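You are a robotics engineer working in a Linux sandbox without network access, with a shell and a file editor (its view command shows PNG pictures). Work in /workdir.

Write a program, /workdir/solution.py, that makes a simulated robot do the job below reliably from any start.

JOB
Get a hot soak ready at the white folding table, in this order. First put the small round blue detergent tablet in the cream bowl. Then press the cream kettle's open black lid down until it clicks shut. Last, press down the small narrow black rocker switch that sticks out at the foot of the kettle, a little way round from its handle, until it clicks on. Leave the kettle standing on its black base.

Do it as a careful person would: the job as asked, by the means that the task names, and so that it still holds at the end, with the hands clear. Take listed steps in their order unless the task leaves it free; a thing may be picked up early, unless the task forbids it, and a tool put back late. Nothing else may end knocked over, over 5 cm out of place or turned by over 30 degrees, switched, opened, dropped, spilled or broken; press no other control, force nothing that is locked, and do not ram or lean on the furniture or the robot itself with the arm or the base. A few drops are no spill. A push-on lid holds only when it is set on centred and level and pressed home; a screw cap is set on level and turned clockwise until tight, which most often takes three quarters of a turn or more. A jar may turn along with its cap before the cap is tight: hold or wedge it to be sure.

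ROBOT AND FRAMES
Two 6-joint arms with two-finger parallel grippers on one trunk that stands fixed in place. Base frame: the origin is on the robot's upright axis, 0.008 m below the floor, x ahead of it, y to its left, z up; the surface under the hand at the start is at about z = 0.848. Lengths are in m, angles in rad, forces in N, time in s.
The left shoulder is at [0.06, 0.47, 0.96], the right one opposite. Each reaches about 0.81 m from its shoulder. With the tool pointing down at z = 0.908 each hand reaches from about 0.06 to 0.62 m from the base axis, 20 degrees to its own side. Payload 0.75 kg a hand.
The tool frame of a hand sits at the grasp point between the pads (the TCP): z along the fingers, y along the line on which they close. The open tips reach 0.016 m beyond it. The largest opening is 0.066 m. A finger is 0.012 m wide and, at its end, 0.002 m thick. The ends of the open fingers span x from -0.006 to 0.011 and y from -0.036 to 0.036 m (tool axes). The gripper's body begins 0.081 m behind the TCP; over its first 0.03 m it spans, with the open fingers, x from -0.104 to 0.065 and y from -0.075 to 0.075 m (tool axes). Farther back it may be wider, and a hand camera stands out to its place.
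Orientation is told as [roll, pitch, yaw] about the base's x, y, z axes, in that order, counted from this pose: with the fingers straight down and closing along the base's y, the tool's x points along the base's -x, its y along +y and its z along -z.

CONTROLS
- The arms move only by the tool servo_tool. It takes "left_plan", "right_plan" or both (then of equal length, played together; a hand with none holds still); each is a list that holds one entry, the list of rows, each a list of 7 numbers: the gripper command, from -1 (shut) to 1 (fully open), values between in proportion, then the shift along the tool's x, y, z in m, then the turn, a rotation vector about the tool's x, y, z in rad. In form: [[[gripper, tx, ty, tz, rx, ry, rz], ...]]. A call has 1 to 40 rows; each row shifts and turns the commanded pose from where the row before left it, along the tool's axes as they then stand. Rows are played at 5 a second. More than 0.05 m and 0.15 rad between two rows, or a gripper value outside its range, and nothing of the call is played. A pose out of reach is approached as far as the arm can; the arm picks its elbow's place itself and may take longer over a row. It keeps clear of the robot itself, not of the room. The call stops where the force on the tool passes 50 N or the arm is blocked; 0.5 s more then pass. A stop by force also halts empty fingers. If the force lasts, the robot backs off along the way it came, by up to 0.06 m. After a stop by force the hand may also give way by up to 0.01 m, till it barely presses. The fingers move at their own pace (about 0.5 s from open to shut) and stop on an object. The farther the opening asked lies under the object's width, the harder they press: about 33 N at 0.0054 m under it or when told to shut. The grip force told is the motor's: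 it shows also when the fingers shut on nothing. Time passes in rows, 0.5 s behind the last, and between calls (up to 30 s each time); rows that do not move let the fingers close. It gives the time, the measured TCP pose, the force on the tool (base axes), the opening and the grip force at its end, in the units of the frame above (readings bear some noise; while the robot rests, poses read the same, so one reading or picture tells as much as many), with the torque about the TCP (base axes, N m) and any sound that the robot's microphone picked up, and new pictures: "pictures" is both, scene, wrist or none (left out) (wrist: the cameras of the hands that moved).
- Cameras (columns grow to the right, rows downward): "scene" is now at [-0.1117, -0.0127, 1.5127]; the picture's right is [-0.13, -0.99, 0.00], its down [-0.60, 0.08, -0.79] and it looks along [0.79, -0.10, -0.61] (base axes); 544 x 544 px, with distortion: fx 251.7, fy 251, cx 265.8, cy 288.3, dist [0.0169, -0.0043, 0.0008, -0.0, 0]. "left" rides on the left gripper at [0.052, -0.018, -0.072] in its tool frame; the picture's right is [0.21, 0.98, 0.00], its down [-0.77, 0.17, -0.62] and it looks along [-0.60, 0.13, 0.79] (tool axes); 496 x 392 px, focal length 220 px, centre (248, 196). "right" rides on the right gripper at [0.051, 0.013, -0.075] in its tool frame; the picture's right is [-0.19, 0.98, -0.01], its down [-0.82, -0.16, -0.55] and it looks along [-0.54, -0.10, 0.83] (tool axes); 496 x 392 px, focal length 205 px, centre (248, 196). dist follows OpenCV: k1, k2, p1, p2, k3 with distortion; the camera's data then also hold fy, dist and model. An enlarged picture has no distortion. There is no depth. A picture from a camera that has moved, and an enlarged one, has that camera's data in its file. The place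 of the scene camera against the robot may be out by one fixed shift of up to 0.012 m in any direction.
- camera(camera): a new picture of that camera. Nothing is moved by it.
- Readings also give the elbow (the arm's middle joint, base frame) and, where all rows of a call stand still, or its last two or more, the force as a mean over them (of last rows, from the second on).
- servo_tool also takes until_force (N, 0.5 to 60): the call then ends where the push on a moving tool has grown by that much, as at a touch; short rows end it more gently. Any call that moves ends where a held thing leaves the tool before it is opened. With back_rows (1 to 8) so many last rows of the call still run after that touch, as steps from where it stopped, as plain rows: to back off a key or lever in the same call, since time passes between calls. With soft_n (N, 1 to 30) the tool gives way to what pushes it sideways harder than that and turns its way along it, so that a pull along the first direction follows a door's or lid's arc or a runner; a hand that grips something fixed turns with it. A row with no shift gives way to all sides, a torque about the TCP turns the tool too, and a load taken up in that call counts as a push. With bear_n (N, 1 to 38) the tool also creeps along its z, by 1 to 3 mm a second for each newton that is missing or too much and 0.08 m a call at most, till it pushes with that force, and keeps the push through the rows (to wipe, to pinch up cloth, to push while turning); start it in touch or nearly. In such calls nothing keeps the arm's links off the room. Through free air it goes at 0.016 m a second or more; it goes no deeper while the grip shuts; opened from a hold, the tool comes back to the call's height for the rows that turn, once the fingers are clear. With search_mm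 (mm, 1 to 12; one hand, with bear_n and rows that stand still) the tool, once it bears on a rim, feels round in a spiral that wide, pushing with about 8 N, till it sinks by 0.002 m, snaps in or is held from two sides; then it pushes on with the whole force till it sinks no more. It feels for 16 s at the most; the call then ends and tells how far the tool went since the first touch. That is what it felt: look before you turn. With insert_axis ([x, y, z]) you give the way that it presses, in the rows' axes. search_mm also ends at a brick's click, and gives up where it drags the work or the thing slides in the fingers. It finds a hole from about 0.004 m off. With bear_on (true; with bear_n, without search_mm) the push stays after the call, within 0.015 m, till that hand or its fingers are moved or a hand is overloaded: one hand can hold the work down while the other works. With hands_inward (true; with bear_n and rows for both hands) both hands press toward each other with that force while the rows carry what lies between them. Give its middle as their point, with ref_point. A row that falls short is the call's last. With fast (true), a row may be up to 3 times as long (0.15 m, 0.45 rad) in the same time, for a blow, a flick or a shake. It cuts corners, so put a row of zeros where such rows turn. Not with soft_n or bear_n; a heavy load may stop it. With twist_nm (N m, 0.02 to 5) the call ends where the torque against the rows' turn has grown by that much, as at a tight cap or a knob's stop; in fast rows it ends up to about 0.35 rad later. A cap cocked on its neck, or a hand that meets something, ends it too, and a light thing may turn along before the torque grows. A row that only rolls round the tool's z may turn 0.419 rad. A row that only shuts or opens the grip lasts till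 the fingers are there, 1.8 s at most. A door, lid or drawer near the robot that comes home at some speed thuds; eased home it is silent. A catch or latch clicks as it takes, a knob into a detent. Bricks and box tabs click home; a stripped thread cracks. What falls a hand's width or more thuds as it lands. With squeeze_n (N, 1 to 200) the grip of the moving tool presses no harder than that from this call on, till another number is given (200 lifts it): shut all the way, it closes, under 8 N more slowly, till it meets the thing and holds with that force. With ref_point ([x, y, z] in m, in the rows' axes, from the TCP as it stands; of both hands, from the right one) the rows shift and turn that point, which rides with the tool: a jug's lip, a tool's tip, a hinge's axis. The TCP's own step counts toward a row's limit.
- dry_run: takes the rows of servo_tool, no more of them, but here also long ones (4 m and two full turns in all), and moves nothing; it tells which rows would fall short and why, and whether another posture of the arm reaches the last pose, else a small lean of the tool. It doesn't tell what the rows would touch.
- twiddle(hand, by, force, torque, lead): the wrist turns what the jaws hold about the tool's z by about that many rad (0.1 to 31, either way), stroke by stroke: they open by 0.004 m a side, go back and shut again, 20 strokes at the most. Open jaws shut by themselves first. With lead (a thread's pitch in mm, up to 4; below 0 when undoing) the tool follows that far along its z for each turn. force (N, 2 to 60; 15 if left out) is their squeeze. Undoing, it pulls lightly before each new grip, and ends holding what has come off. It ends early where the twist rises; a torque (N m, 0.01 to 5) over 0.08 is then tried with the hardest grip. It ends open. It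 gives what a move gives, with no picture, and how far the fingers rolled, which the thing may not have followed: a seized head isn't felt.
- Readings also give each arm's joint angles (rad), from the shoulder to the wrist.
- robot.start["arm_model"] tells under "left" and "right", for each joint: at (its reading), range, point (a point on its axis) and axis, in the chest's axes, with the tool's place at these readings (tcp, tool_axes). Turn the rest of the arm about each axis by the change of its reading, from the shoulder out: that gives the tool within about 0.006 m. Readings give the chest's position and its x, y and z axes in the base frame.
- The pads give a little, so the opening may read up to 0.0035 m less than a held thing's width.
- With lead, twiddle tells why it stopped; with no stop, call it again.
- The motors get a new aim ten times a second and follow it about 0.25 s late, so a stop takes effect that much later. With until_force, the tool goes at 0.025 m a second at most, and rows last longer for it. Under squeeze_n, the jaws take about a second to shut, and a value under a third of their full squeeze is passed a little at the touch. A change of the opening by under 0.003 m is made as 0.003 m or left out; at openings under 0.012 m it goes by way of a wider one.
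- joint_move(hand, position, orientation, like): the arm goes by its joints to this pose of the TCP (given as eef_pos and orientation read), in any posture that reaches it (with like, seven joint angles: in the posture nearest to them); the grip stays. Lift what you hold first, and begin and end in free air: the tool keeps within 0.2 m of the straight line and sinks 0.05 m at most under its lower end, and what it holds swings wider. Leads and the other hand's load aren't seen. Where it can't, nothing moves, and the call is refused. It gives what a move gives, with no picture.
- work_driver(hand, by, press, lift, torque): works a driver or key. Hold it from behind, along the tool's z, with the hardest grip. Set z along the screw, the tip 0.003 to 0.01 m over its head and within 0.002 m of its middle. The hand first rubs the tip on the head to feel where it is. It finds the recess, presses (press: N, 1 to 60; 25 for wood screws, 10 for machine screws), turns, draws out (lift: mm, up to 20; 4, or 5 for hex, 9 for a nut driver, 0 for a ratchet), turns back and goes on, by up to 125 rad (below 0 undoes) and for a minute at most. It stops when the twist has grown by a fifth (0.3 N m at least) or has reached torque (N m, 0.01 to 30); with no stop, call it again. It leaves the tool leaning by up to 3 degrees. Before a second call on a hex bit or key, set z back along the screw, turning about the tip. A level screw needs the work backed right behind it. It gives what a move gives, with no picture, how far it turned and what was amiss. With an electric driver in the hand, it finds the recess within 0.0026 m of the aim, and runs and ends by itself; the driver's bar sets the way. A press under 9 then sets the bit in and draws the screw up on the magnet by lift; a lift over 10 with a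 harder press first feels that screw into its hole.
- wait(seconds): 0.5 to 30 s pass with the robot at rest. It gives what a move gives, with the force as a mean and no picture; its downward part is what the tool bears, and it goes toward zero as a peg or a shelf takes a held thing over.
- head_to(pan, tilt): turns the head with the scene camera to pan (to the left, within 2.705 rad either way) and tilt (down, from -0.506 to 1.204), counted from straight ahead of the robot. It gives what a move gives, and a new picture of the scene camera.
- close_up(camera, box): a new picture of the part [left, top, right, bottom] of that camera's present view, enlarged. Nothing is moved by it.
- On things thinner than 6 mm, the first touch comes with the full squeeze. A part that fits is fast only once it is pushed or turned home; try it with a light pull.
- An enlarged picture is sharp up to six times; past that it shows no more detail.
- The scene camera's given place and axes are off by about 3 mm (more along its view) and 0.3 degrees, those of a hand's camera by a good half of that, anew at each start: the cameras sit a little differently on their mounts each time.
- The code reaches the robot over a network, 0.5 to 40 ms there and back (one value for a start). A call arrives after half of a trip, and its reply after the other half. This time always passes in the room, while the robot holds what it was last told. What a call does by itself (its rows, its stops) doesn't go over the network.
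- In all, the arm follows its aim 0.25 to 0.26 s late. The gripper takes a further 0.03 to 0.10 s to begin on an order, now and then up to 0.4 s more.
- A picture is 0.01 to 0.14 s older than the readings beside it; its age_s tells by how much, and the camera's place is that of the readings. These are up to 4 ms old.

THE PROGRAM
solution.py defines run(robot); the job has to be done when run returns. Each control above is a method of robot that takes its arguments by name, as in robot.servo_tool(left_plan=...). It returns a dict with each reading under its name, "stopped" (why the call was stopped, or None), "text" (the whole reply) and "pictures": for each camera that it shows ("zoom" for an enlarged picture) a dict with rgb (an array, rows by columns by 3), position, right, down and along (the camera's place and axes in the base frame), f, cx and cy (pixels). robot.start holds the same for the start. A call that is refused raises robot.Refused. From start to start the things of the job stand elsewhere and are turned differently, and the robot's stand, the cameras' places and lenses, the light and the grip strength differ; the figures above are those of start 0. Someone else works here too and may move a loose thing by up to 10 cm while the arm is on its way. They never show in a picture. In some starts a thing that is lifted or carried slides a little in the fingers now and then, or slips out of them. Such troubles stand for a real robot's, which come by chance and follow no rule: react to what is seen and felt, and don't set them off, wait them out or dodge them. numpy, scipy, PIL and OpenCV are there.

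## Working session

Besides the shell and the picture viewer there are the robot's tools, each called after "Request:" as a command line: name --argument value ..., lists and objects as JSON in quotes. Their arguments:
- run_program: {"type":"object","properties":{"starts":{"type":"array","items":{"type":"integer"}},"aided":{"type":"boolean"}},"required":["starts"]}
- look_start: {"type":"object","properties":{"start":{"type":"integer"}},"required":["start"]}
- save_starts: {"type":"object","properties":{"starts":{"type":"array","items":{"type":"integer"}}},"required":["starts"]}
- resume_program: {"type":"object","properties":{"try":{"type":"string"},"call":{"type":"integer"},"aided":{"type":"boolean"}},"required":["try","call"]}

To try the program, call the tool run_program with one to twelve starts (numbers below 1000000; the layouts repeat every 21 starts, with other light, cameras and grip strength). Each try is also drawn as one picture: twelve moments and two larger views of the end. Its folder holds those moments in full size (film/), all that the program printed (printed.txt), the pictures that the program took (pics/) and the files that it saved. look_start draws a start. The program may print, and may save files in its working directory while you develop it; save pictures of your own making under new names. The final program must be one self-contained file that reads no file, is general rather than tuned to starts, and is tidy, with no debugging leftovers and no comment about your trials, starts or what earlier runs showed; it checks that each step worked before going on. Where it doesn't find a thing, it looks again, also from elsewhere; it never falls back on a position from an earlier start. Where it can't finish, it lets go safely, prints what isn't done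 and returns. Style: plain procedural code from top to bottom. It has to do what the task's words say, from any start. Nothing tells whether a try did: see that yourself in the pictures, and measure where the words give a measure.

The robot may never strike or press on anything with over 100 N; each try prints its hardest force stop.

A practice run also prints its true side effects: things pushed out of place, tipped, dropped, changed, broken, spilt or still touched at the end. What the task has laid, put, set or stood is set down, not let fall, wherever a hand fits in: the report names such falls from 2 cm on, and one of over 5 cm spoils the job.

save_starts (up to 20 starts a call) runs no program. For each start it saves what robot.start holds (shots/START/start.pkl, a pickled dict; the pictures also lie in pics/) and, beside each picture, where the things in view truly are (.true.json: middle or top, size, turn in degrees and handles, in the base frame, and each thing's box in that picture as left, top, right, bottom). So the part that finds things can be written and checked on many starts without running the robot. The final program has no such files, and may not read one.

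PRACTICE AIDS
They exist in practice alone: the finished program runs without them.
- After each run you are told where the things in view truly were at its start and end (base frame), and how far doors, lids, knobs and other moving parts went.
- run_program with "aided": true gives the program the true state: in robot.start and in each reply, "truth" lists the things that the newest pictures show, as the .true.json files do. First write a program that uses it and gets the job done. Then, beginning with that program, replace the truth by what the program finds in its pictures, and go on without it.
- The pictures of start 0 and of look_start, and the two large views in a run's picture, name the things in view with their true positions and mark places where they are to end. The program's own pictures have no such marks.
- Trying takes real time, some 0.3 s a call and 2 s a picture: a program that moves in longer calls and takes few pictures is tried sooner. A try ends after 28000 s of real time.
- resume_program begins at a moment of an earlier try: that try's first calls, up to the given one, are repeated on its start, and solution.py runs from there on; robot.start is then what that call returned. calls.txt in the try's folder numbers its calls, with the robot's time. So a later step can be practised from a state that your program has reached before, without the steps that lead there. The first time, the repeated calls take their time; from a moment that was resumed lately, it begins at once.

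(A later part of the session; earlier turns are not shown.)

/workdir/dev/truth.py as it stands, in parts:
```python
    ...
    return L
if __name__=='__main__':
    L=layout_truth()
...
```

```bash
cd /workdir/runs/005_start0; ls . pics; cut -c1-420 printed.txt | head -70; cat calls.txt | head -8 | cut -c1-200
```

```text
.:
calls.txt
film
film.png
pics
printed.txt
solution.py

pics:
000_left.json
000_left.png
000_right.json
000_right.png
000_scene.json
000_scene.png
001_zoom.json
001_zoom.png
002_zoom.json
002_zoom.png
003_zoom.json
003_zoom.png
004_zoom.json
004_zoom.png
005_zoom.json
005_zoom.png
006_right.json
006_right.png
006_scene.json
006_scene.png
010_zoom.json
010_zoom.png
012_zoom.json
012_zoom.png
013_right.json
013_right.png
015_zoom.json
015_zoom.png
017_zoom.json
017_zoom.png
019_zoom.json
019_zoom.png
022_right.json
022_right.png
023_right.json
023_right.png
024_right.json
024_right.png
025_right.json
025_right.png
026_zoom.json
026_zoom.png
030_left.json
030_left.png
030_scene.json
030_scene.png
/workdir/runs/005_start0 ['.link', 'solution.py', 'printed.txt', 'pics']
[{'name': 'detergent tablet', 'centre': [0.338, -0.395, 0.857], 'size': [0.035, 0.033, 0.017], 'yaw': 35.0, 'tilt': 0, 'foot_top_z': [0.848, 0.865]}, {'name': 'kettle lid', 'centre': [0.504, -0.017, 1.124], 'handles': [[0.482, -0.016, 1.144]], 'moves': 'turns', 'axis': [0.0, -1.0, 0.0], 'pivot': [0.495, -0.016, 1.066], 'now': 81.8, 'shut_open': [0.0, 82.0]}, {'name': 'kettle switch', 'centre': [0.501, 0.082, 0.887], 
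{'position': array([-0.1117, -0.0127,  1.5127]), 'right': array([-0.1322, -0.9912,  0.    ]), 'down': array([-0.6037,  0.0805, -0.7932]), 'along': array([ 0.7862, -0.1048, -0.609 ]), 'f': 1072.0, 'cx': 381.4, 'cy': 254.1, 'age_s': 0.038, 'rgb': (544, 544, 3)} 127.57534814460995
dict_keys(['stopped', 'text', '4.26 times; it has an f, cx and cy of its own', 'truth', 'pictures']) 4.26 times; it has an f, cx and cy of its own
{'position': array([-0.1117, -0.0127,  1.5127]), 'right': array([-0.1322, -0.9912,  0.    ]), 'down': array([-0.6037,  0.0805, -0.7932]), 'along': array([ 0.7862, -0.1048, -0.609 ]), 'f': 2909.2, 'cx': 864.1, 'cy': -181.1, 'age_s': 0.024, 'rgb': (544, 544, 3)} 47.25346952545464
{'position': array([-0.1117, -0.0127,  1.5127]), 'right': array([-0.1322, -0.9912,  0.    ]), 'down': array([-0.6037,  0.0805, -0.7932]), 'along': array([ 0.7862, -0.1048, -0.609 ]), 'f': 1952.3, 'cx': 487.1, 'cy': 429.6, 'age_s': 0.021, 'rgb': (544, 544, 3)} 69.8760337530393
{'position': array([-0.1117, -0.0127,  1.5127]), 'right': array([-0.1322, -0.9912,  0.    ]), 'down': array([-0.6037,  0.0805, -0.7932]), 'along': array([ 0.7862, -0.1048, -0.609 ]), 'f': 2071.7, 'cx': -157.1, 'cy': 60.2, 'age_s': 0.018, 'rgb': (544, 544, 3)} 66.70628171137876
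{'position': array([-0.1117, -0.0127,  1.5127]), 'right': array([-0.1322, -0.9912,  0.    ]), 'down': array([-0.6037,  0.0805, -0.7932]), 'along': array([ 0.7862, -0.1048, -0.609 ]), 'f': 2683.6, 'cx': -796.8, 'cy': -453.5, 'age_s': 0.048, 'rgb': (544, 544, 3)} 50.788175172996596
cmd [ 0.25 -0.2   1.1 ] err [-0.9 -3.6 -0.8] [-0.57  0.06 -0.29] [-5.3, -9.5, -5.5] None 2.7
time: 2.7
left_eef_pos: [0.3002, 0.4699, 1.1579]
left_orientation: [0.001, 0.007, 0.002]
left_contact_force: [-1.0, -0.5, -1.4]
left_moment: [0.06, -0.27, -0.02]
left_width: 0.066
left_finger_force: 0.0
left_joint angles: [0.002, -0.337, 0.0, 1.587, -0.002, 1.901, 0.002]
left_elbow: [0.0171, 0.4701, 1.263]
right_eef_pos: [0.2491, -0.2036, 1.0992]
right_orientation: [-0.01, 0.001, -0.005]
right_contact_force: [-5.3, -9.5, -5.5]
right_moment: [-0.28, 0.35, 0.02]
right_width: 0.066
right_finger_force: 0.1
right_joint angles: [0.956, -0.096, 0.0, 1.552, -0.005, 1.696, 0.96]
right_elbow: [0.0781, -0.4451, 1.2639]
right joints allow a turn about the tool's z of: [2.094, -4.014]
chest position: [-0.0001, 0.0001, 0.96]
chest axes: [[1.0, 0.0, 0.0], [0.0, 1.0, 0.0], [0.0, 0.0, 1.0]]
head pan, tilt: [-0.133, 0.654]
dict_keys(['stopped', 'text', 'time', 'left_eef_pos', 'left_orientation', 'left_contact_force', 'left_moment', 'left_width', 'left_finger_force', 'left_joint angles', 'left_elbow', 'right_eef_pos', 'right_orientation', 'right_contact_force', 'right_moment', 'right_width', 'right_finger_force', 'right_joint angles', 'right_elbow', "right joints allow a turn about the tool's z of", 'chest position', 'chest axes', 'head
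cmd [ 0.25 -0.2   1.1 ] err [-1.3 -2.4 -0.7] [-0.52 -0.23 -0.23] [-5.7, -10.2, -7.0] None 3.4
cmd [ 0.25 -0.2   1.1 ] err [-1.3 -2.4 -0.7] [-0.52 -0.23 -0.23] [-6.2, -9.8, -6.0] None 4.2
cmd [ 0.25 -0.2   1.1 ] err [-1.3 -2.4 -0.7] [-0.52 -0.23 -0.23] [-6.4, -10.9, -7.1] None 4.9
{'position': array([-0.1117, -0.0127,  1.5127]), 'right': array([-0.1322, -0.9912,  0.    ]), 'down': array([-0.6037,  0.0805, -0.7932]), 'along': array([ 0.7862, -0.1048, -0.609 ]), 'f': 918.2, 'cx': 26.3, 'cy': 220.5, 'age_s': 0.048, 'rgb': (544, 544, 3)} 149.04901164181152
cmd [ 0.25 -0.2   1.1 ] err [-0.6 -1.7 -0.8] [-0.53 -0.36 -0.63] [-4.4, -7.8, -3.4] None 7.2
{'position': array([-0.1117, -0.0127,  1.5127]), 'right': array([-0.1322, -0.9912,  0.    ]), 'down': array([-0.6037,  0.0805, -0.7932]), 'along': array([ 0.7862, -0.1048, -0.609 ]), 'f': 918.2, 'cx': 26.3, 'cy': 220.5, 'age_s': 0.035, 'rgb': (544, 544, 3)} 149.04901164181152
cmd [ 0.25 -0.05  1.25] err [ 2.6  3.6 -9.2] [-1.62 -0.08 -0.02] [6.1, 7.4, 7.5] None 10.1
{'position': array([-0.1117, -0.0127,  1.5127]), 'right': array([-0.1321, -0.9912,  0.    ]), 'down': array([-0.6036,  0.0805, -0.7932]), 'along': array([ 0.7862, -0.1048, -0.609 ]), 'f': 764.6, 'cx': 161.2, 'cy': 326.0, 'age_s': 0.043, 'rgb': (544, 544, 3)} 178.7404778480502
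cmd [ 0.25 -0.05  1.25] err [ 1.9  4.7 -9.7] [-1.46  0.2  -0.33] [3.6, 5.9, 3.4] None 11.9
{'position': array([-0.1117, -0.0127,  1.5127]), 'right': array([-0.1322, -0.9912,  0.    ]), 'down': array([-0.6037,  0.0805, -0.7932]), 'along': array([ 0.7862, -0.1048, -0.609 ]), 'f': 764.6, 'cx': 161.2, 'cy': 326.0, 'age_s': 0.039, 'rgb': (544, 544, 3)} 178.7404778480502
cmd [ 0.25 -0.05  1.25] err [  2.    4.7 -10. ] [-1.64 -0.39 -0.19] [2.6, 0.6, -2.9] None 14.8
{'position': array([-0.1117, -0.0127,  1.5127]), 'right': array([-0.1322, -0.9912,  0.    ]), 'down': array([-0.6037,  0.0805, -0.7932]), 'along': array([ 0.7862, -0.1048, -0.609 ]), 'f': 764.6, 'cx': 161.2, 'cy': 326.0, 'age_s': 0.036, 'rgb': (544, 544, 3)} 178.7404778480502
cmd [ 0.3  -0.35  1.1 ] err [-0.4  2.2  4.6] [ 0.52 -1.09  0.12] [-0.1, 1.0, 3.9] None 17.8
cmd [ 0.338 -0.395  1.   ] err [-0.7  0.7  5.3] [-0.   -0.52 -0.11] [-0.1, 1.9, 6.0] None 19.1
[{'name': 'detergent tablet', 'centre': [0.338, -0.395, 0.857], 'size': [0.035, 0.033, 0.017], 'yaw': 35.0, 'tilt': 0, 'foot_top_z': [0.848, 0.865]}, {'name': 'kettle lid', 'centre': [0.504, -0.017, 1.124], 'handles': [[0.482, -0.016, 1.144]], 'moves': 'turns', 'axis': [0.0, -1.0, 0.0], 'pivot': [0.495, -0.016, 1.066], 'now': 81.8, 'shut_open': [0.0, 82.0]}, {'name': 'kettle switch', 'centre': [0.501, 0.082, 0.887], 
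cmd [ 0.338 -0.395  0.95 ] err [0.1 0.1 4.9] [-0.   -0.52 -0.11] [-0.3, 1.1, 6.4] None 20.0
[{'name': 'detergent tablet', 'centre': [0.338, -0.395, 0.857], 'size': [0.035, 0.033, 0.017], 'yaw': 35.0, 'tilt': 0, 'foot_top_z': [0.848, 0.865]}, {'name': 'kettle lid', 'centre': [0.504, -0.017, 1.124], 'handles': [[0.482, -0.016, 1.144]], 'moves': 'turns', 'axis': [0.0, -1.0, 0.0], 'pivot': [0.495, -0.016, 1.066], 'now': 81.8, 'shut_open': [0.0, 82.0]}, {'name': 'kettle switch', 'centre': [0.501, 0.082, 0.887], 
cmd [ 0.338 -0.395  0.92 ] err [1.3 0.1 5.8] [-0.   -0.52 -0.17] [0.8, 1.5, 6.6] None 20.8
[{'name': 'detergent tablet', 'centre': [0.338, -0.395, 0.857], 'size': [0.035, 0.033, 0.017], 'yaw': 35.0, 'tilt': 0, 'foot_top_z': [0.848, 0.865]}, {'name': 'kettle lid', 'centre': [0.504, -0.017, 1.124], 'handles': [[0.482, -0.016, 1.144]], 'moves': 'turns', 'axis': [0.0, -1.0, 0.0], 'pivot': [0.495, -0.016, 1.066], 'now': 81.8, 'shut_open': [0.0, 82.0]}, {'name': 'kettle switch', 'centre': [0.501, 0.082, 0.887], 
cmd [ 0.338 -0.395  0.9  ] err [2.  0.4 5.2] [-0.   -0.4  -0.11] [1.0, 0.9, 7.2] None 21.5
[{'name': 'detergent tablet', 'centre': [0.338, -0.395, 0.857], 'size': [0.035, 0.033, 0.017], 'yaw': 35.0, 'tilt': 0, 'foot_top_z': [0.848, 0.865]}, {'name': 'kettle lid', 'centre': [0.504, -0.017, 1.124], 'handles': [[0.482, -0.016, 1.144]], 'moves': 'turns', 'axis': [0.0, -1.0, 0.0], 'pivot': [0.495, -0.016, 1.066], 'now': 81.8, 'shut_open': [0.0, 82.0]}, {'name': 'kettle switch', 'centre': [0.501, 0.082, 0.887], 
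{'position': array([-0.1117, -0.0127,  1.5127]), 'right': array([-0.1322, -0.9912,  0.    ]), 'down': array([-0.6037,  0.0805, -0.7932]), 'along': array([ 0.7862, -0.1048, -0.609 ]), 'f': 2117.5, 'cx': -588.0, 'cy': -262.5, 'age_s': 0.046, 'rgb': (544, 544, 3)} 64.6268279545514
{'stopped': None, 'text': 'right hand would fall short: row 1 (row 1: the arm is stretched; short by 0.194 m and 0.0 rad; no clear posture reaches the last pose from here)', 'right hand would fall short': 'row 1 (row 1: the arm is stretched; short by 0.194 m and 0.0 rad; no clear posture reaches the last pose from here)', 'truth': [{'name': 'detergent tablet', 'centre': [0.338, -0.395, 0.857], 'size': [0.035, 0.033, 
cmd [ 0.3 -0.4  1.1] err [ 1.1  0.1 -8. ] [-0.51  0.97 -0.11] [2.1, -0.1, -6.7] None 23.5
time: 26.8
left_eef_pos: [0.4485, 0.1554, 0.9684]
left_orientation: [0.009, -0.483, -0.798]
left_contact_force: [-10.8, 8.0, -1.6]
left_moment: [0.32, 0.23, -0.06]
left_width: 0.0
left_finger_force: 26.0
left_joint angles: [0.658, 0.218, 0.0, 1.674, 0.08, 0.771, -0.182]
left_elbow: [0.157, 0.395, 1.2401]
right_eef_pos: [0.3008, -0.3999, 1.0929]
right_orientation: [-0.009, 0.019, -0.002]
right_contact_force: [2.0, -1.4, -7.6]
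right_moment: [0.16, -0.44, 0.03]
right_width: 0.066
right_finger_force: 0.1
1 0.0 s close_up
2 0.1 s close_up
3 0.1 s close_up
4 0.1 s close_up
5 0.1 s close_up
6 2.7 s servo_tool
7 3.4 s servo_tool
8 4.2 s servo_tool
```

```bash
cd /workdir; cat > dev/mont.py <<'E'
import sys,cv2,numpy as np,os
def mont(files,out,cols=3,size=520):
    ims=[]
    for f in files:
        im=cv2.imread(f) if isinstance(f,str) else f
        s=size/max(im.shape[:2]); im=cv2.resize(im,None,fx=s,fy=s,interpolation=cv2.INTER_AREA if s<1 else cv2.INTER_CUBIC)
        if isinstance(f,str): cv2.putText(im,'/'.join([f.split('/')[-3][-9:],os.path.basename(f)[:-4]]) if f.count('/')>1 else f,(4,14),0,0.45,(0,200,0),1)
        ims.append(im)
    H=max(i.shape[0] for i in ims);W=max(i.shape[1] for i in ims)
    ims=[cv2.copyMakeBorder(i,0,H-i.shape[0],0,W-i.shape[1],0) for i in ims]
    while len(ims)%cols: ims.append(ims[0]*0)
    cv2.imwrite(out,np.vstack([np.hstack(ims[i:i+cols]) for i in range(0,len(ims),cols)]))
if __name__=='__main__':
    mont(sys.argv[3:],'/workdir/dev/m.png',int(sys.argv[1]),int(sys.argv[2]))
E
P=runs/005_start0/pics; python3 dev/mont.py 3 500 $P/00[1-5]_zoom.png $P/026_zoom.png; cp dev/m.png dev/m1.png;  python3 dev/mont.py 3 500 $P/01[02579]_zoom.png $P/030_scene.png; cp dev/m.png dev/m2.png; python3 dev/mont.py 3 496 $P/013_right.png $P/02[2-5]_right.png $P/030_left.png
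```

```text
(no output)
```

View /workdir/dev/m1.png

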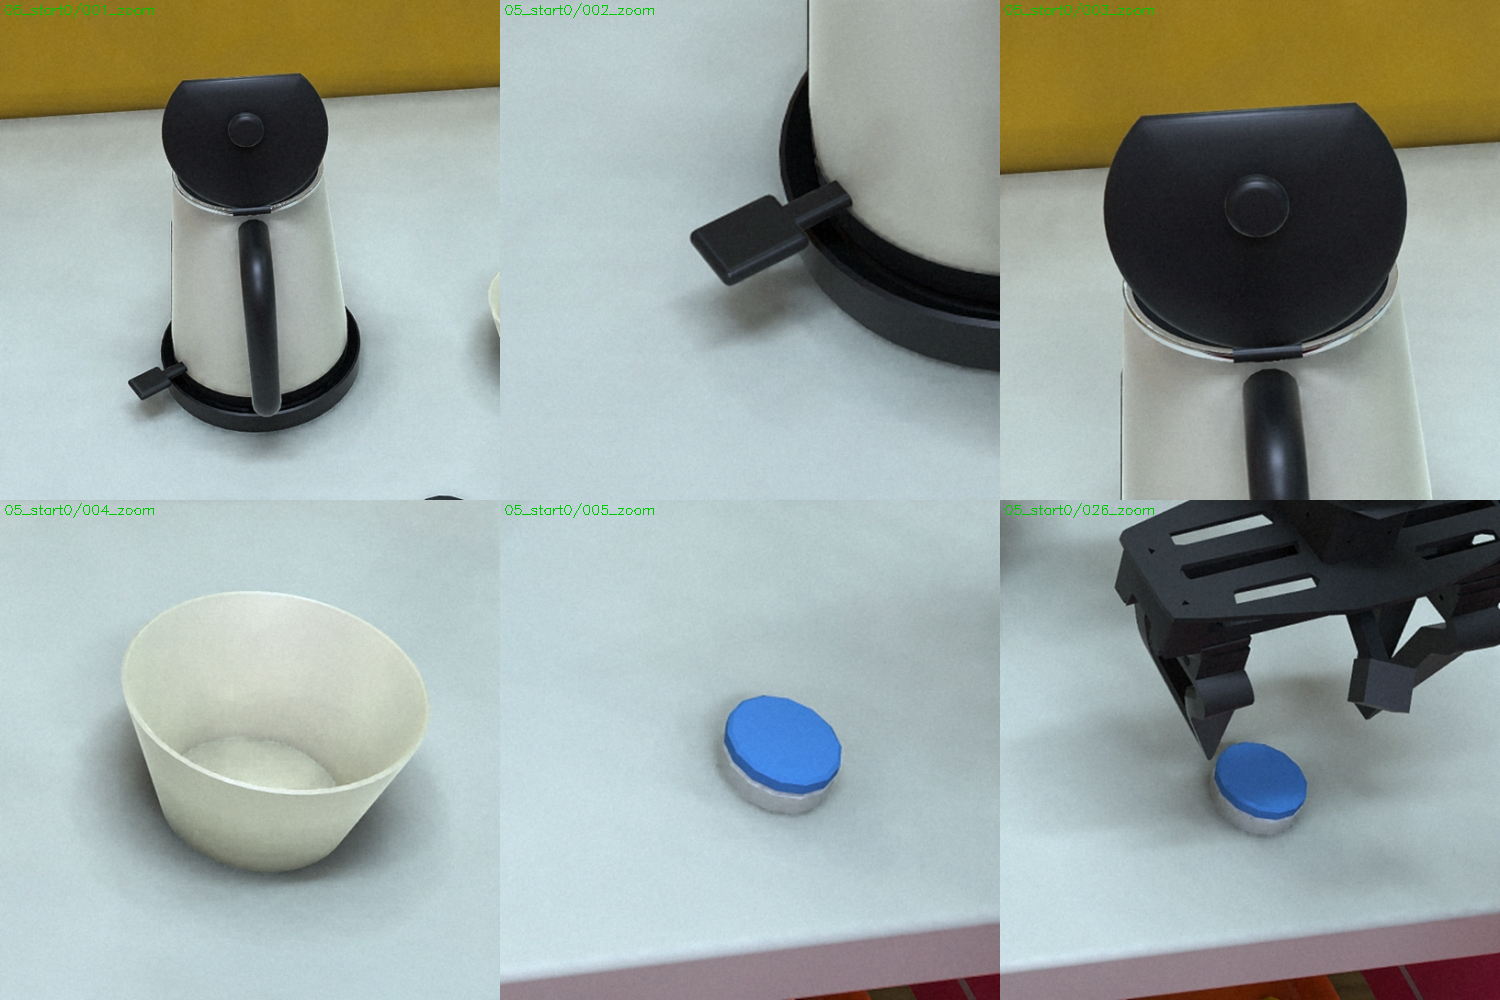

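View /workdir/dev/m2.png

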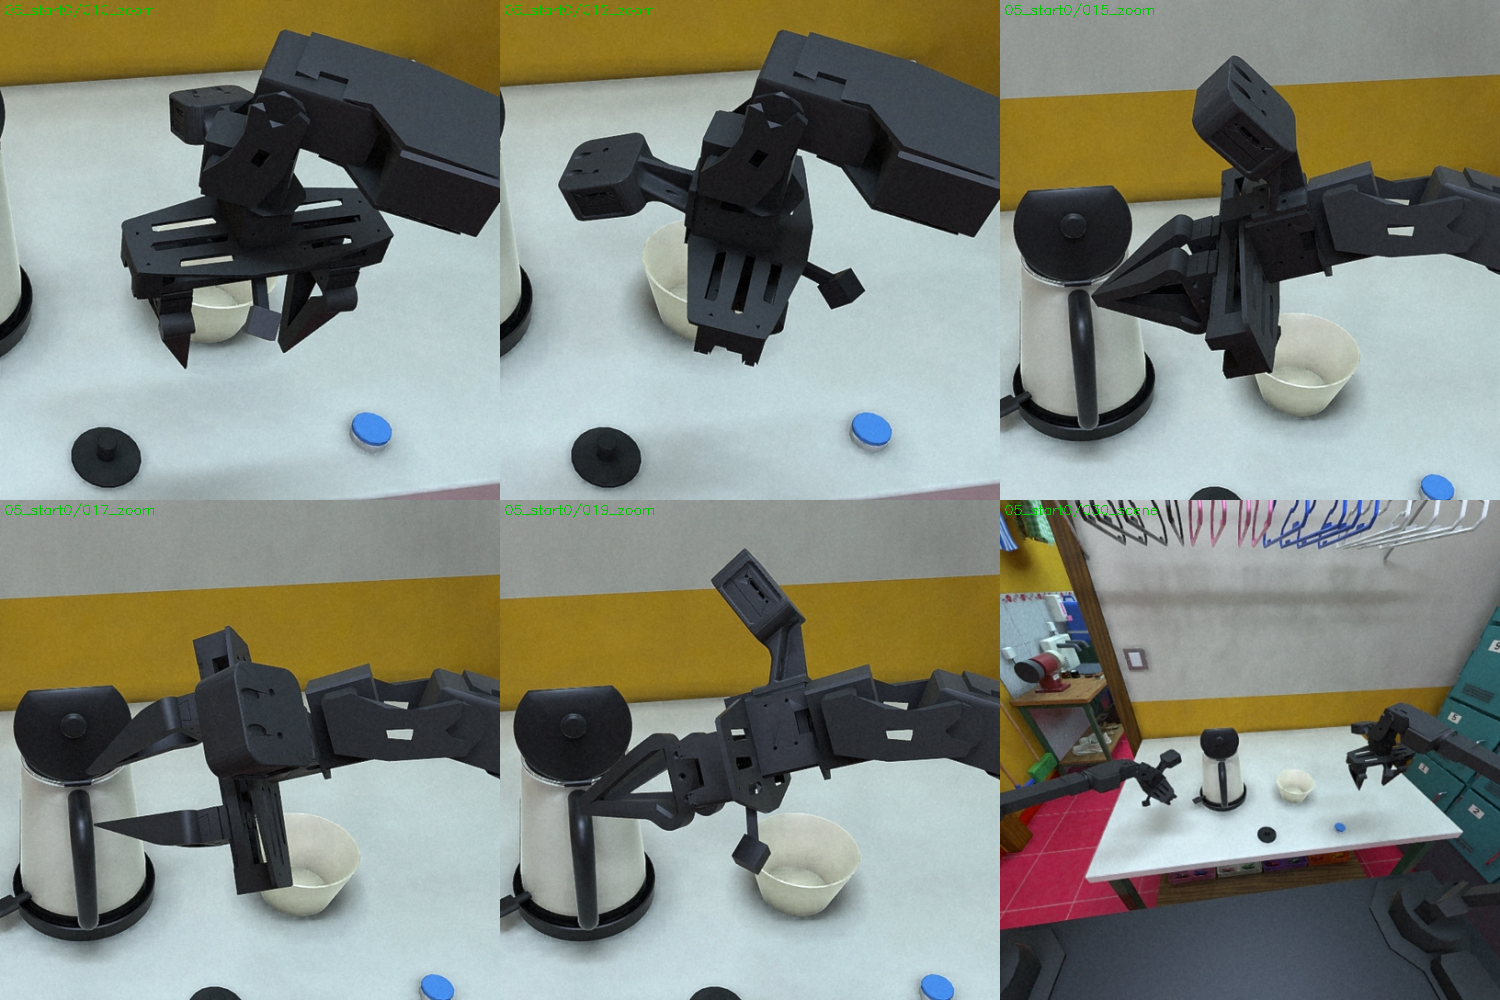

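View /workdir/dev/m.png

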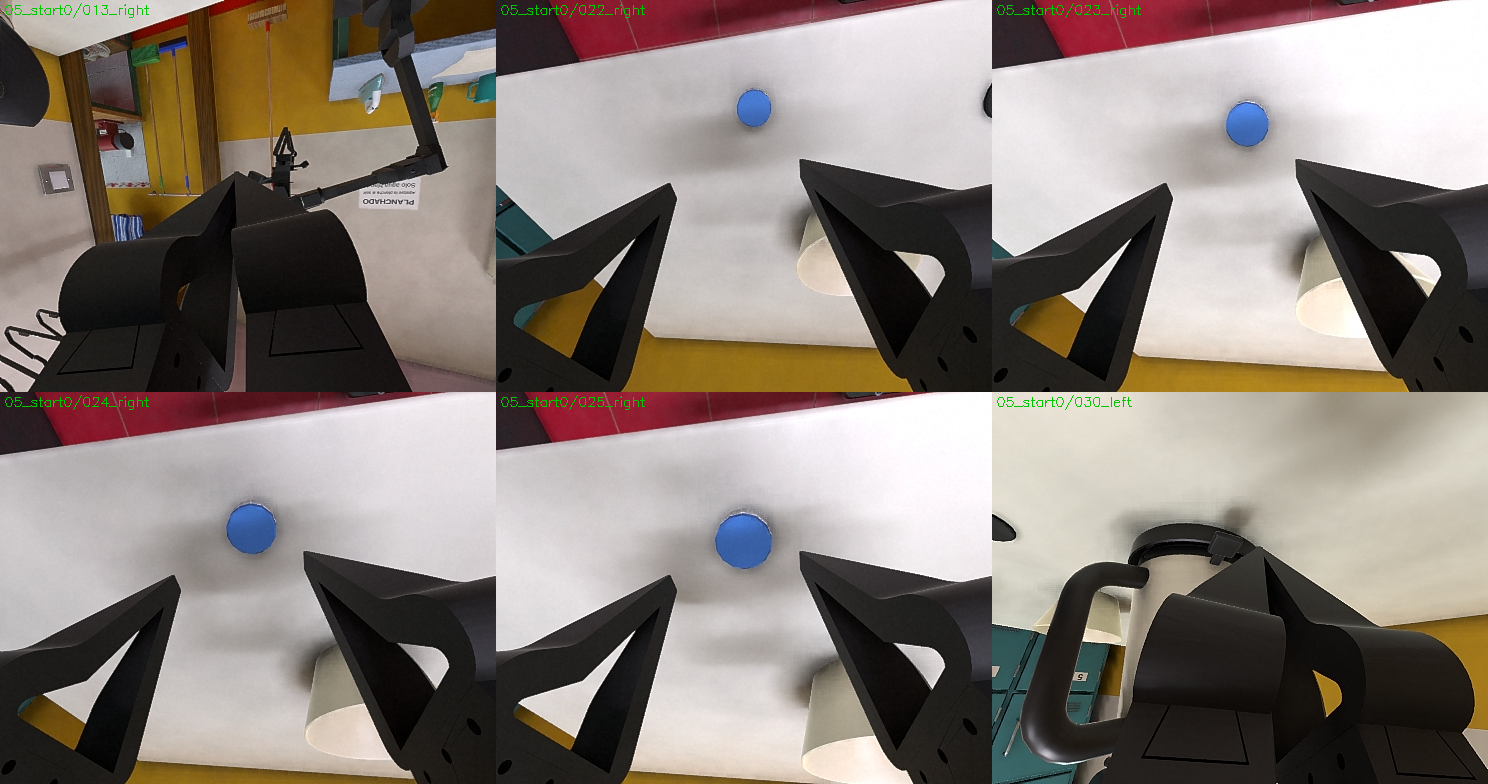

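```bash
cd /workdir; cat > dev/lib0.py <<'E'
import numpy as np, pickle, os, sys
from scipy.spatial.transform import Rotation as Rot
np.set_printoptions(precision=4,suppress=True,linewidth=200)
R0=np.diag([-1.,1,-1]); UP=np.array([0,0,1.])
SH={'left':np.array([0.06,0.47,0.96]),'right':np.array([0.06,-0.47,0.96])}
S={}; LOG=[]
def pose(r,h):
    return np.array(r[h+'_eef_pos']), Rot.from_euler('xyz',r[h+'_orientation']).as_matrix()@R0
def rows_between(p0,Ra,p1,Rb,g,step=0.03,turn=0.12):
    rv=Rot.from_matrix(Ra.T@Rb).as_rotvec()
    n=int(max(1,np.ceil(np.linalg.norm(p1-p0)/step),np.ceil(np.linalg.norm(rv)/turn)))
    out=[];R=Ra
    for i in range(n):
        out.append([g,*map(float,R.T@(p1-p0)/n),*map(float,rv/n)])
        R=R@Rot.from_rotvec(rv/n).as_matrix()
    return out
def proj(c,P):
    d=np.array(P)-c['position']; z=d@c['along']
    return np.array([c['cx']+c['f']*(d@c['right'])/z, c['cy']+c.get('fy',c['f'])*(d@c['down'])/z]), z
def keep(tag,r):
    LOG.append(dict(tag=tag,reading={k:v for k,v in S['r'].items() if k not in('pictures','text')},pictures=r['pictures'],truth=r.get('truth'),cmd={h:S[h] for h in SH}))
def zoom(robot,P,half,cam='scene',tag='zoom'):
    c=S['cam'][cam]
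    u,z=proj(c,P); r=half*c['f']/z
    o=robot.close_up(camera=cam,box=[max(0,int(u[0]-r)),max(0,int(u[1]-r)),int(u[0]+r),int(u[1]+r)])
    keep(tag,o)
    return o
def init(robot):
    S['r']=robot.start; S['cam']=dict(robot.start['pictures'])
    for h in SH: S[h]=(*pose(robot.start,h),1.)
    keep('start',robot.start)
def attitude(h,p,tilt,roll=0.):
    d=np.array(p)-SH[h]; az=np.arctan2(d[1],d[0])
    return Rot.from_euler('yz',[-tilt,az]).as_matrix()@R0@Rot.from_euler('z',roll).as_matrix()
def least_tilt(h,p,reach=0.585,L=0.2):
    for t in np.radians(np.arange(0,80)):
        if np.linalg.norm(p-L*attitude(h,p,t)[:,2]-SH[h])<reach: return t
    return t
def go(robot,h,p1,R1=None,g=None,step=0.03,tag='',**k):
    p,R,g0=S[h]; p1=np.array(p1,float)
    R1=R if R1 is None else R1; g=g0 if g is None else g
    rows=rows_between(p,R,p1,R1,g,step)
    while rows:
        r=robot.servo_tool(**{h+'_plan':[rows[:40]]},**k); rows=rows[40:]
    S[h]=(p1,R1,g); S['r']=r; S['cam'].update(r['pictures'])
    pm,Rm=pose(r,h)
    T=truth(r)
    extra={k:v for k,v in r.items() if not k.startswith(('left','right','chest','head','time','text','truth','pictures'))and v}
    print(tag,h[0],p1,'err',np.round((pm-p1)*1000,1),np.round(np.degrees(Rot.from_matrix(Rm@R1.T).as_rotvec()),1),r[h+'_contact_force'],'w',r[h+'_width'],[T[n]['now'] for n in('kettle lid','kettle switch') if n in T],extra or '')
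    keep(tag,r)
    return r
def truth(r):
    return {a['name']+('_top' if 'top' in a else ''):a for a in r.get('truth') or []}
def save(): pickle.dump(LOG,open('log.pkl','wb'))
E
cp dev/lib0.py solution.py; cat >> solution.py <<'E'
def run(robot):
    init(robot); T=truth(robot.start)
    lid=T['kettle lid']; piv=np.array(lid['pivot']); ax=np.array(lid['axis']); ax/=np.linalg.norm(ax)
    fw=np.cross(UP,ax)
    h='right'; side=ax
    def pt(a,r=0.075,off=0.006):
        a=np.radians(a); return piv+side*0.028+r*(fw*np.cos(a)+UP*np.sin(a))+off*(-fw*np.sin(a)+UP*np.cos(a))
    tilt=max(least_tilt(h,pt(a),L=0.216) for a in range(0,90,10)); print('tilt',np.degrees(tilt))
    R=attitude(h,pt(0),tilt)
    tip=lambda p:p-0.016*R[:,2]
    go(robot,h,tip(pt(82,off=0.10)),R,1,pictures='both')
    go(robot,h,tip(pt(82,off=0.03)),R,-1,pictures='wrist')
    zoom(robot,piv,0.18)
    for a in (82,70,60,50,40,30,20,10,5,0):
        r=go(robot,h,tip(pt(a)),step=0.006,tag=f'lid{a}',pictures='wrist')
        if a in(50,10): zoom(robot,piv,0.18)
    for d in range(4,50,4):
        r=go(robot,h,tip(pt(0)-UP*d/1000),tag=f'press{d}',pictures='wrist')
        if 'click' in r['text']: print(r['text']); break
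    zoom(robot,piv,0.18)
    go(robot,h,tip(pt(0)+UP*0.04),pictures='wrist')
    go(robot,h,[0.3,-0.47,1.16],R0,pictures='scene')
    zoom(robot,piv-UP*0.08,0.18)
    h='left'; sw=np.array(T['kettle switch']['handles'][0])
    tilt=max(least_tilt(h,sw+UP*0.06,L=0.216),np.radians(30)); print('tilt',np.degrees(tilt))
    R=attitude(h,sw,tilt)
    go(robot,h,tip(sw+UP*0.10)-R[:,2]*0.08,R,-1,pictures='both')
    go(robot,h,tip(sw+UP*0.03),pictures='wrist'); zoom(robot,sw,0.12)
    for d in range(-8,40,3):
        r=go(robot,h,tip(sw-UP*d/1000),tag=f'sw{d}',pictures='wrist')
        if 'click' in r['text']: print(r['text']); break
    zoom(robot,sw,0.12)
    go(robot,h,tip(sw+UP*0.04),pictures='wrist')
    go(robot,h,[0.3,0.47,1.16],R0,pictures='scene'); zoom(robot,sw,0.12)
    save()
E
```

```text
(no output)
```

Request:
run_program --starts '[0]' --aided true

```text
start 0: the program ran to its end; ended at 45 s after 44 calls; force stops 0; side effects: none; picture: runs/006_start0/film.png
truly, at the start (base frame, m): detergent tablet middle [0.338, -0.395, 0.857], turned 35.0 degrees; kettle lid middle [0.504, -0.017, 1.124], turned to 81.8 degrees (shut 0.0, open 82.0); kettle switch middle [0.501, 0.082, 0.887], turned to 0.0 degrees (shut 0.0, open 14.0); starch bowl middle [0.518, -0.288, 0.886], turned -86.0 degrees
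truly, at the end (base frame, m): detergent tablet middle [0.338, -0.395, 0.857], turned 35.0 degrees; starch bowl top [0.518, -0.288, 0.852], turned -86.0 degrees; kettle lid middle [0.555, -0.016, 1.066], turned to -0.0 degrees (shut 0.0, open 82.0); kettle switch middle [0.502, 0.081, 0.877], turned to 14.0 degrees (shut 0.0, open 14.0); starch bowl middle [0.518, -0.288, 0.886], turned -86.0 degrees; flat basin stopper middle [0.348, -0.147, 0.861], turned 90.0 degrees
truly, parts that move: kettle lid turns from 0 (shut) to 82 (open) degrees: 81.8 at the start, -0 to 81.8 on the way, -0 at the end; kettle switch turns from 0 (shut) to 14 (open) degrees: 0 at the start, 0 to 14 on the way, 14 at the end
 0.5612 -0.0514  1.0471] err [ 4.3 -2.5 40.8] [ 2.1 -4.4 -0.2] [15.9, 10.5, 29.3] w 0.0 [-0.0, 0.0] 
press40 r [ 0.5612 -0.0514  1.0431] err [ 5.3 -2.6 44.8] [ 2.4 -4.6 -0.2] [15.5, 10.9, 29.5] w 0.0 [-0.0, 0.0] 
press44 r [ 0.5612 -0.0514  1.0391] err [ 5.4 -2.8 48.7] [ 2.7 -5.  -0.2] [18.1, 12.5, 31.2] w 0.0 [-0.0, 0.0] 
press48 r [ 0.5612 -0.0514  1.0351] err [ 6.2 -3.1 52.5] [ 2.9 -5.4 -0.3] [16.8, 12.5, 32.7] w 0.0 [-0.0, 0.0] 
 r [ 0.5612 -0.0514  1.1231] err [ 1.5 -0.2 -3.9] [-0.5 -0.  -0.3] [-17.7, -15.9, -11.0] w 0.0 [-0.0, 0.0] 
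 r [ 0.3  -0.47  1.16] err [ 4.9  2.4 -2.1] [0.2 0.4 0.2] [10.5, 1.2, 6.2] w 0.0 [-0.0, 0.0] 
tilt 29.999999999999996
 l [0.4619 0.1176 1.0741] err [-0.5  4.  -2.8] [1.  0.6 0.4] [-12.1, 10.8, -5.1] w 0.0 [-0.0, 0.0] 
 l [0.492  0.0913 0.9349] err [1.1 0.6 0.6] [ 0.4 -0.1  0. ] [2.7, -2.6, 5.7] w 0.0 [-0.0, 0.0] 
sw-8 l [0.492  0.0913 0.9129] err [1.5 0.2 2. ] [ 0.3 -0.4  0. ] [1.9, -1.3, 5.5] w 0.0 [-0.0, 0.0] 
sw-5 l [0.492  0.0913 0.9099] err [1.1 0.5 1.6] [ 0.3 -0.3  0. ] [1.7, -1.6, 6.1] w 0.0 [-0.0, 0.0] 
sw-2 l [0.492  0.0913 0.9069] err [1.3 0.3 2.5] [ 0.3 -0.4 -0. ] [2.3, -1.7, 7.0] w 0.0 [-0.0, 0.3] 
sw1 l [0.492  0.0913 0.9039] err [1.7 0.  5.2] [ 0.2 -0.6  0.1] [-1.1, -0.1, 7.7] w 0.0 [-0.0, 0.6] 
sw4 l [0.492  0.0913 0.9009] err [1.5 0.1 5.2] [ 0.1 -0.6 -0.1] [1.3, -1.6, 7.4] w 0.0 [-0.0, 4.4] 
sw7 l [0.492  0.0913 0.8979] err [1.7 0.1 2.5] [ 0.4 -0.4 -0. ] [2.6, -1.2, 7.1] w 0.0 [-0.0, 14.0] {'heard': 'click'}
time: 40.1
left_eef_pos: [0.4937, 0.0914, 0.9004]
left_orientation: [0.011, -0.525, -0.726]
left_contact_force: [2.6, -1.2, 7.1]
left_moment: [0.26, 0.33, 0.08]
left_width: 0.0
left_finger_force: 26.1
left_joint angles: [0.721, 0.517, 0.0, 1.459, -0.012, 0.641, 0.005]
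left_elbow: [0.2101, 0.338, 1.1909]
right_eef_pos: [0.3042, -0.4683, 1.1577]
right_orientation: [0.004, 0.009, 0.002]
right_contact_force: [10.3, 1.1, 6.0]
right_moment: [0.09, -0.47, 0.0]
right_width: 0.0
right_finger_force: 24.5
right_joint angles: [0.003, -0.323, 0.0, 1.574, 0.003, 1.899, 0.002]
right_elbow: [0.0211, -0.47, 1.2629]
left joints allow a turn about the tool's z of: [2.967, -2.967]
chest position: [-0.0001, 0.0001, 0.96]
chest axes: [[1.0, 0.0, 0.0], [0.0, 1.0, 0.0], [0.0, 0.0, 1.0]]
head pan, tilt: [-0.133, 0.654]
heard: click
 l [0.492  0.0913 0.9449] err [ -0.9   3.  -26.7] [2.1 1.6 0.1] [0.4, -0.9, -8.5] w 0.0 [-0.0, 14.0] 
 l [0.3  0.47 1.16] err [ 2.5 -2.7 -6.1] [-0.3  1.  -0.3] [2.6, -1.9, -7.7] w 0.0 [-0.0, 14.0]
```

```bash
cd /workdir; head -24 runs/006_start0/printed.txt; ls runs/006_start0/pics/*zoom.png | tr '\n' ' '; python3 dev/mont.py 4 400 runs/006_start0/pics/*zoom.png
```

```text
tilt 46.0
 r [ 0.3976 -0.0514  1.1653] err [-1. -4. -5.] [-1.   0.4 -0.4] [-7.9, -13.2, -7.9] w 0.066 [81.8, 0.0] 
 r [ 0.4669 -0.0514  1.1556] err [-1.7 -0.6 -3.2] [-0.9  0.2  0.1] [-12.6, -14.1, -11.4] w 0.0 [81.8, 0.0] 
lid82 r [ 0.4907 -0.0514  1.1522] err [-1.2  1.4 -2.8] [-0.8  0.3  0. ] [-16.3, -15.1, -10.9] w 0.0 [81.8, 0.0] 
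lid70 r [ 0.5062 -0.0514  1.1496] err [-1.4  1.9 -2.5] [-0.7  0.3 -0. ] [-17.8, -15.9, -12.1] w 0.0 [21.2, 0.0] 
lid60 r [ 0.5185 -0.0514  1.1451] err [-1.2  1.5 -2.8] [-0.7  0.3 -0. ] [-5.3, -3.8, 0.4] w 0.0 [2.8, 0.0] 
lid50 r [ 0.5298 -0.0514  1.1384] err [-1.7  1.  -4.1] [-0.9  0.3  0.1] [-16.6, -15.7, -10.2] w 0.0 [2.8, 0.0] 
lid40 r [ 0.5398 -0.0514  1.1299] err [-2.2  0.7 -3.9] [-1.   0.4 -0. ] [-18.2, -15.3, -9.6] w 0.0 [2.8, 0.0] 
lid30 r [ 0.5481 -0.0514  1.1198] err [-1.8  0.9 -3.6] [-0.9  0.3  0. ] [-18.5, -14.4, -7.6] w 0.0 [2.8, 0.0] 
lid20 r [ 0.5546 -0.0514  1.1084] err [-1.1  1.4  1.2] [-0.5 -0.1  0. ] [-0.8, 1.7, 4.1] w 0.0 [2.8, 0.0] 
lid10 r [ 0.559  -0.0514  1.096 ] err [-1.1  1.3  2.2] [-0.4 -0.2  0. ] [1.2, 2.3, 6.9] w 0.0 [2.8, 0.0] 
lid5 r [ 0.5604 -0.0514  1.0896] err [-1.   2.   2.1] [-0.4 -0.3  0. ] [7.8, 8.5, 13.0] w 0.0 [2.0, 0.0] 
lid0 r [ 0.5612 -0.0514  1.0831] err [3.1 0.7 5.8] [ 0.1 -1.1 -0.3] [16.5, 13.4, 16.6] w 0.0 [-0.0, 0.0] {'heard': 'click'}
press4 r [ 0.5612 -0.0514  1.0791] err [ 3.7 -0.1  9.6] [ 0.3 -1.4 -0.3] [16.3, 13.0, 17.7] w 0.0 [-0.0, 0.0] 
press8 r [ 0.5612 -0.0514  1.0751] err [ 3.6 -0.2 13.5] [ 0.6 -1.7 -0.2] [15.6, 12.6, 18.6] w 0.0 [-0.0, 0.0] 
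press12 r [ 0.5612 -0.0514  1.0711] err [ 3.4 -0.4 17.5] [ 0.8 -2.1 -0.2] [14.8, 11.2, 19.9] w 0.0 [-0.0, 0.0] 
press16 r [ 0.5612 -0.0514  1.0671] err [ 3.1 -0.8 21.2] [ 1.  -2.4 -0.2] [14.3, 11.7, 21.6] w 0.0 [-0.0, 0.0] 
press20 r [ 0.5612 -0.0514  1.0631] err [ 3.2 -1.2 25.1] [ 1.3 -2.9 -0.2] [13.0, 9.8, 21.4] w 0.0 [-0.0, 0.0] 
press24 r [ 0.5612 -0.0514  1.0591] err [ 3.3 -1.4 29.5] [ 1.4 -3.1 -0.1] [13.1, 10.2, 23.6] w 0.0 [-0.0, 0.0] 
press28 r [ 0.5612 -0.0514  1.0551] err [ 3.1 -1.8 33.4] [ 1.7 -3.5 -0.1] [13.8, 9.7, 24.4] w 0.0 [-0.0, 0.0] 
press32 r [ 0.5612 -0.0514  1.0511] err [ 4.2 -2.4 36.9] [ 1.9 -3.9 -0.2] [13.9, 9.2, 26.7] w 0.0 [-0.0, 0.0] 
press36 r [ 0.5612 -0.0514  1.0471] err [ 4.3 -2.5 40.8] [ 2.1 -4.4 -0.2] [15.9, 10.5, 29.3] w 0.0 [-0.0, 0.0] 
press40 r [ 0.5612 -0.0514  1.0431] err [ 5.3 -2.6 44.8] [ 2.4 -4.6 -0.2] [15.5, 10.9, 29.5] w 0.0 [-0.0, 0.0] 
press44 r [ 0.5612 -0.0514  1.0391] err [ 5.4 -2.8 48.7] [ 2.7 -5.  -0.2] [18.1, 12.5, 31.2] w 0.0 [-0.0, 0.0] 
runs/006_start0/pics/003_zoom.png runs/006_start0/pics/009_zoom.png runs/006_start0/pics/015_zoom.png runs/006_start0/pics/032_zoom.png runs/006_start0/pics/035_zoom.png runs/006_start0/pics/038_zoom.png runs/006_start0/pics/046_zoom.png runs/006_start0/pics/049_zoom.png 
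```

View /workdir/dev/m.png

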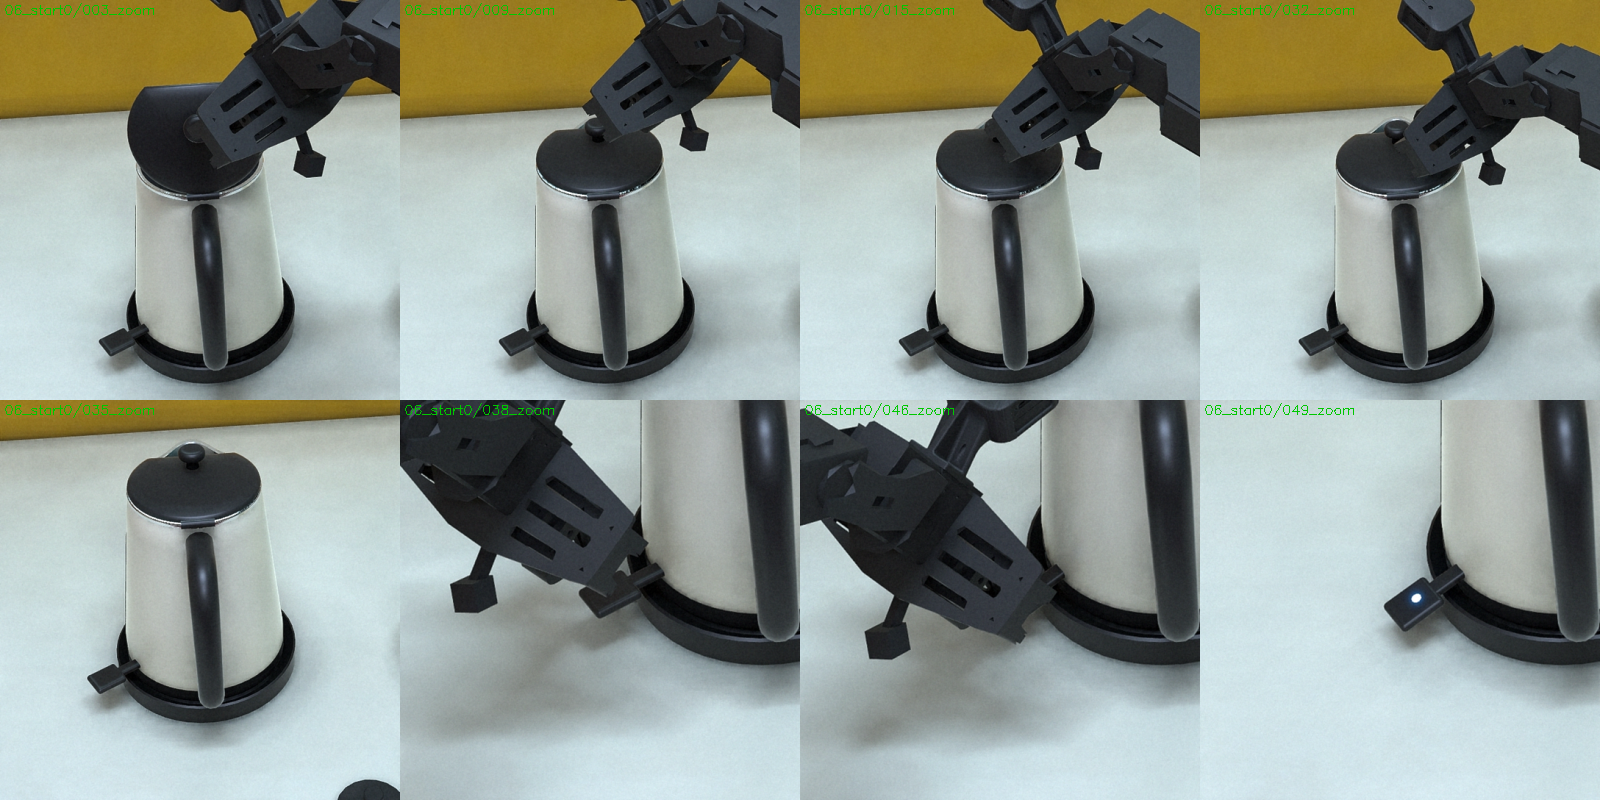

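```bash
cd /workdir; P=runs/006_start0/pics; python3 dev/mont.py 3 496 $P/001_right.png $P/002_right.png $P/008_right.png $P/016_right.png $P/036_left.png $P/037_left.png $P/041_left.png $P/045_left.png $P/047_left.png 2>&1 | tail -1 || ls $P
```

```text
(no output)
```

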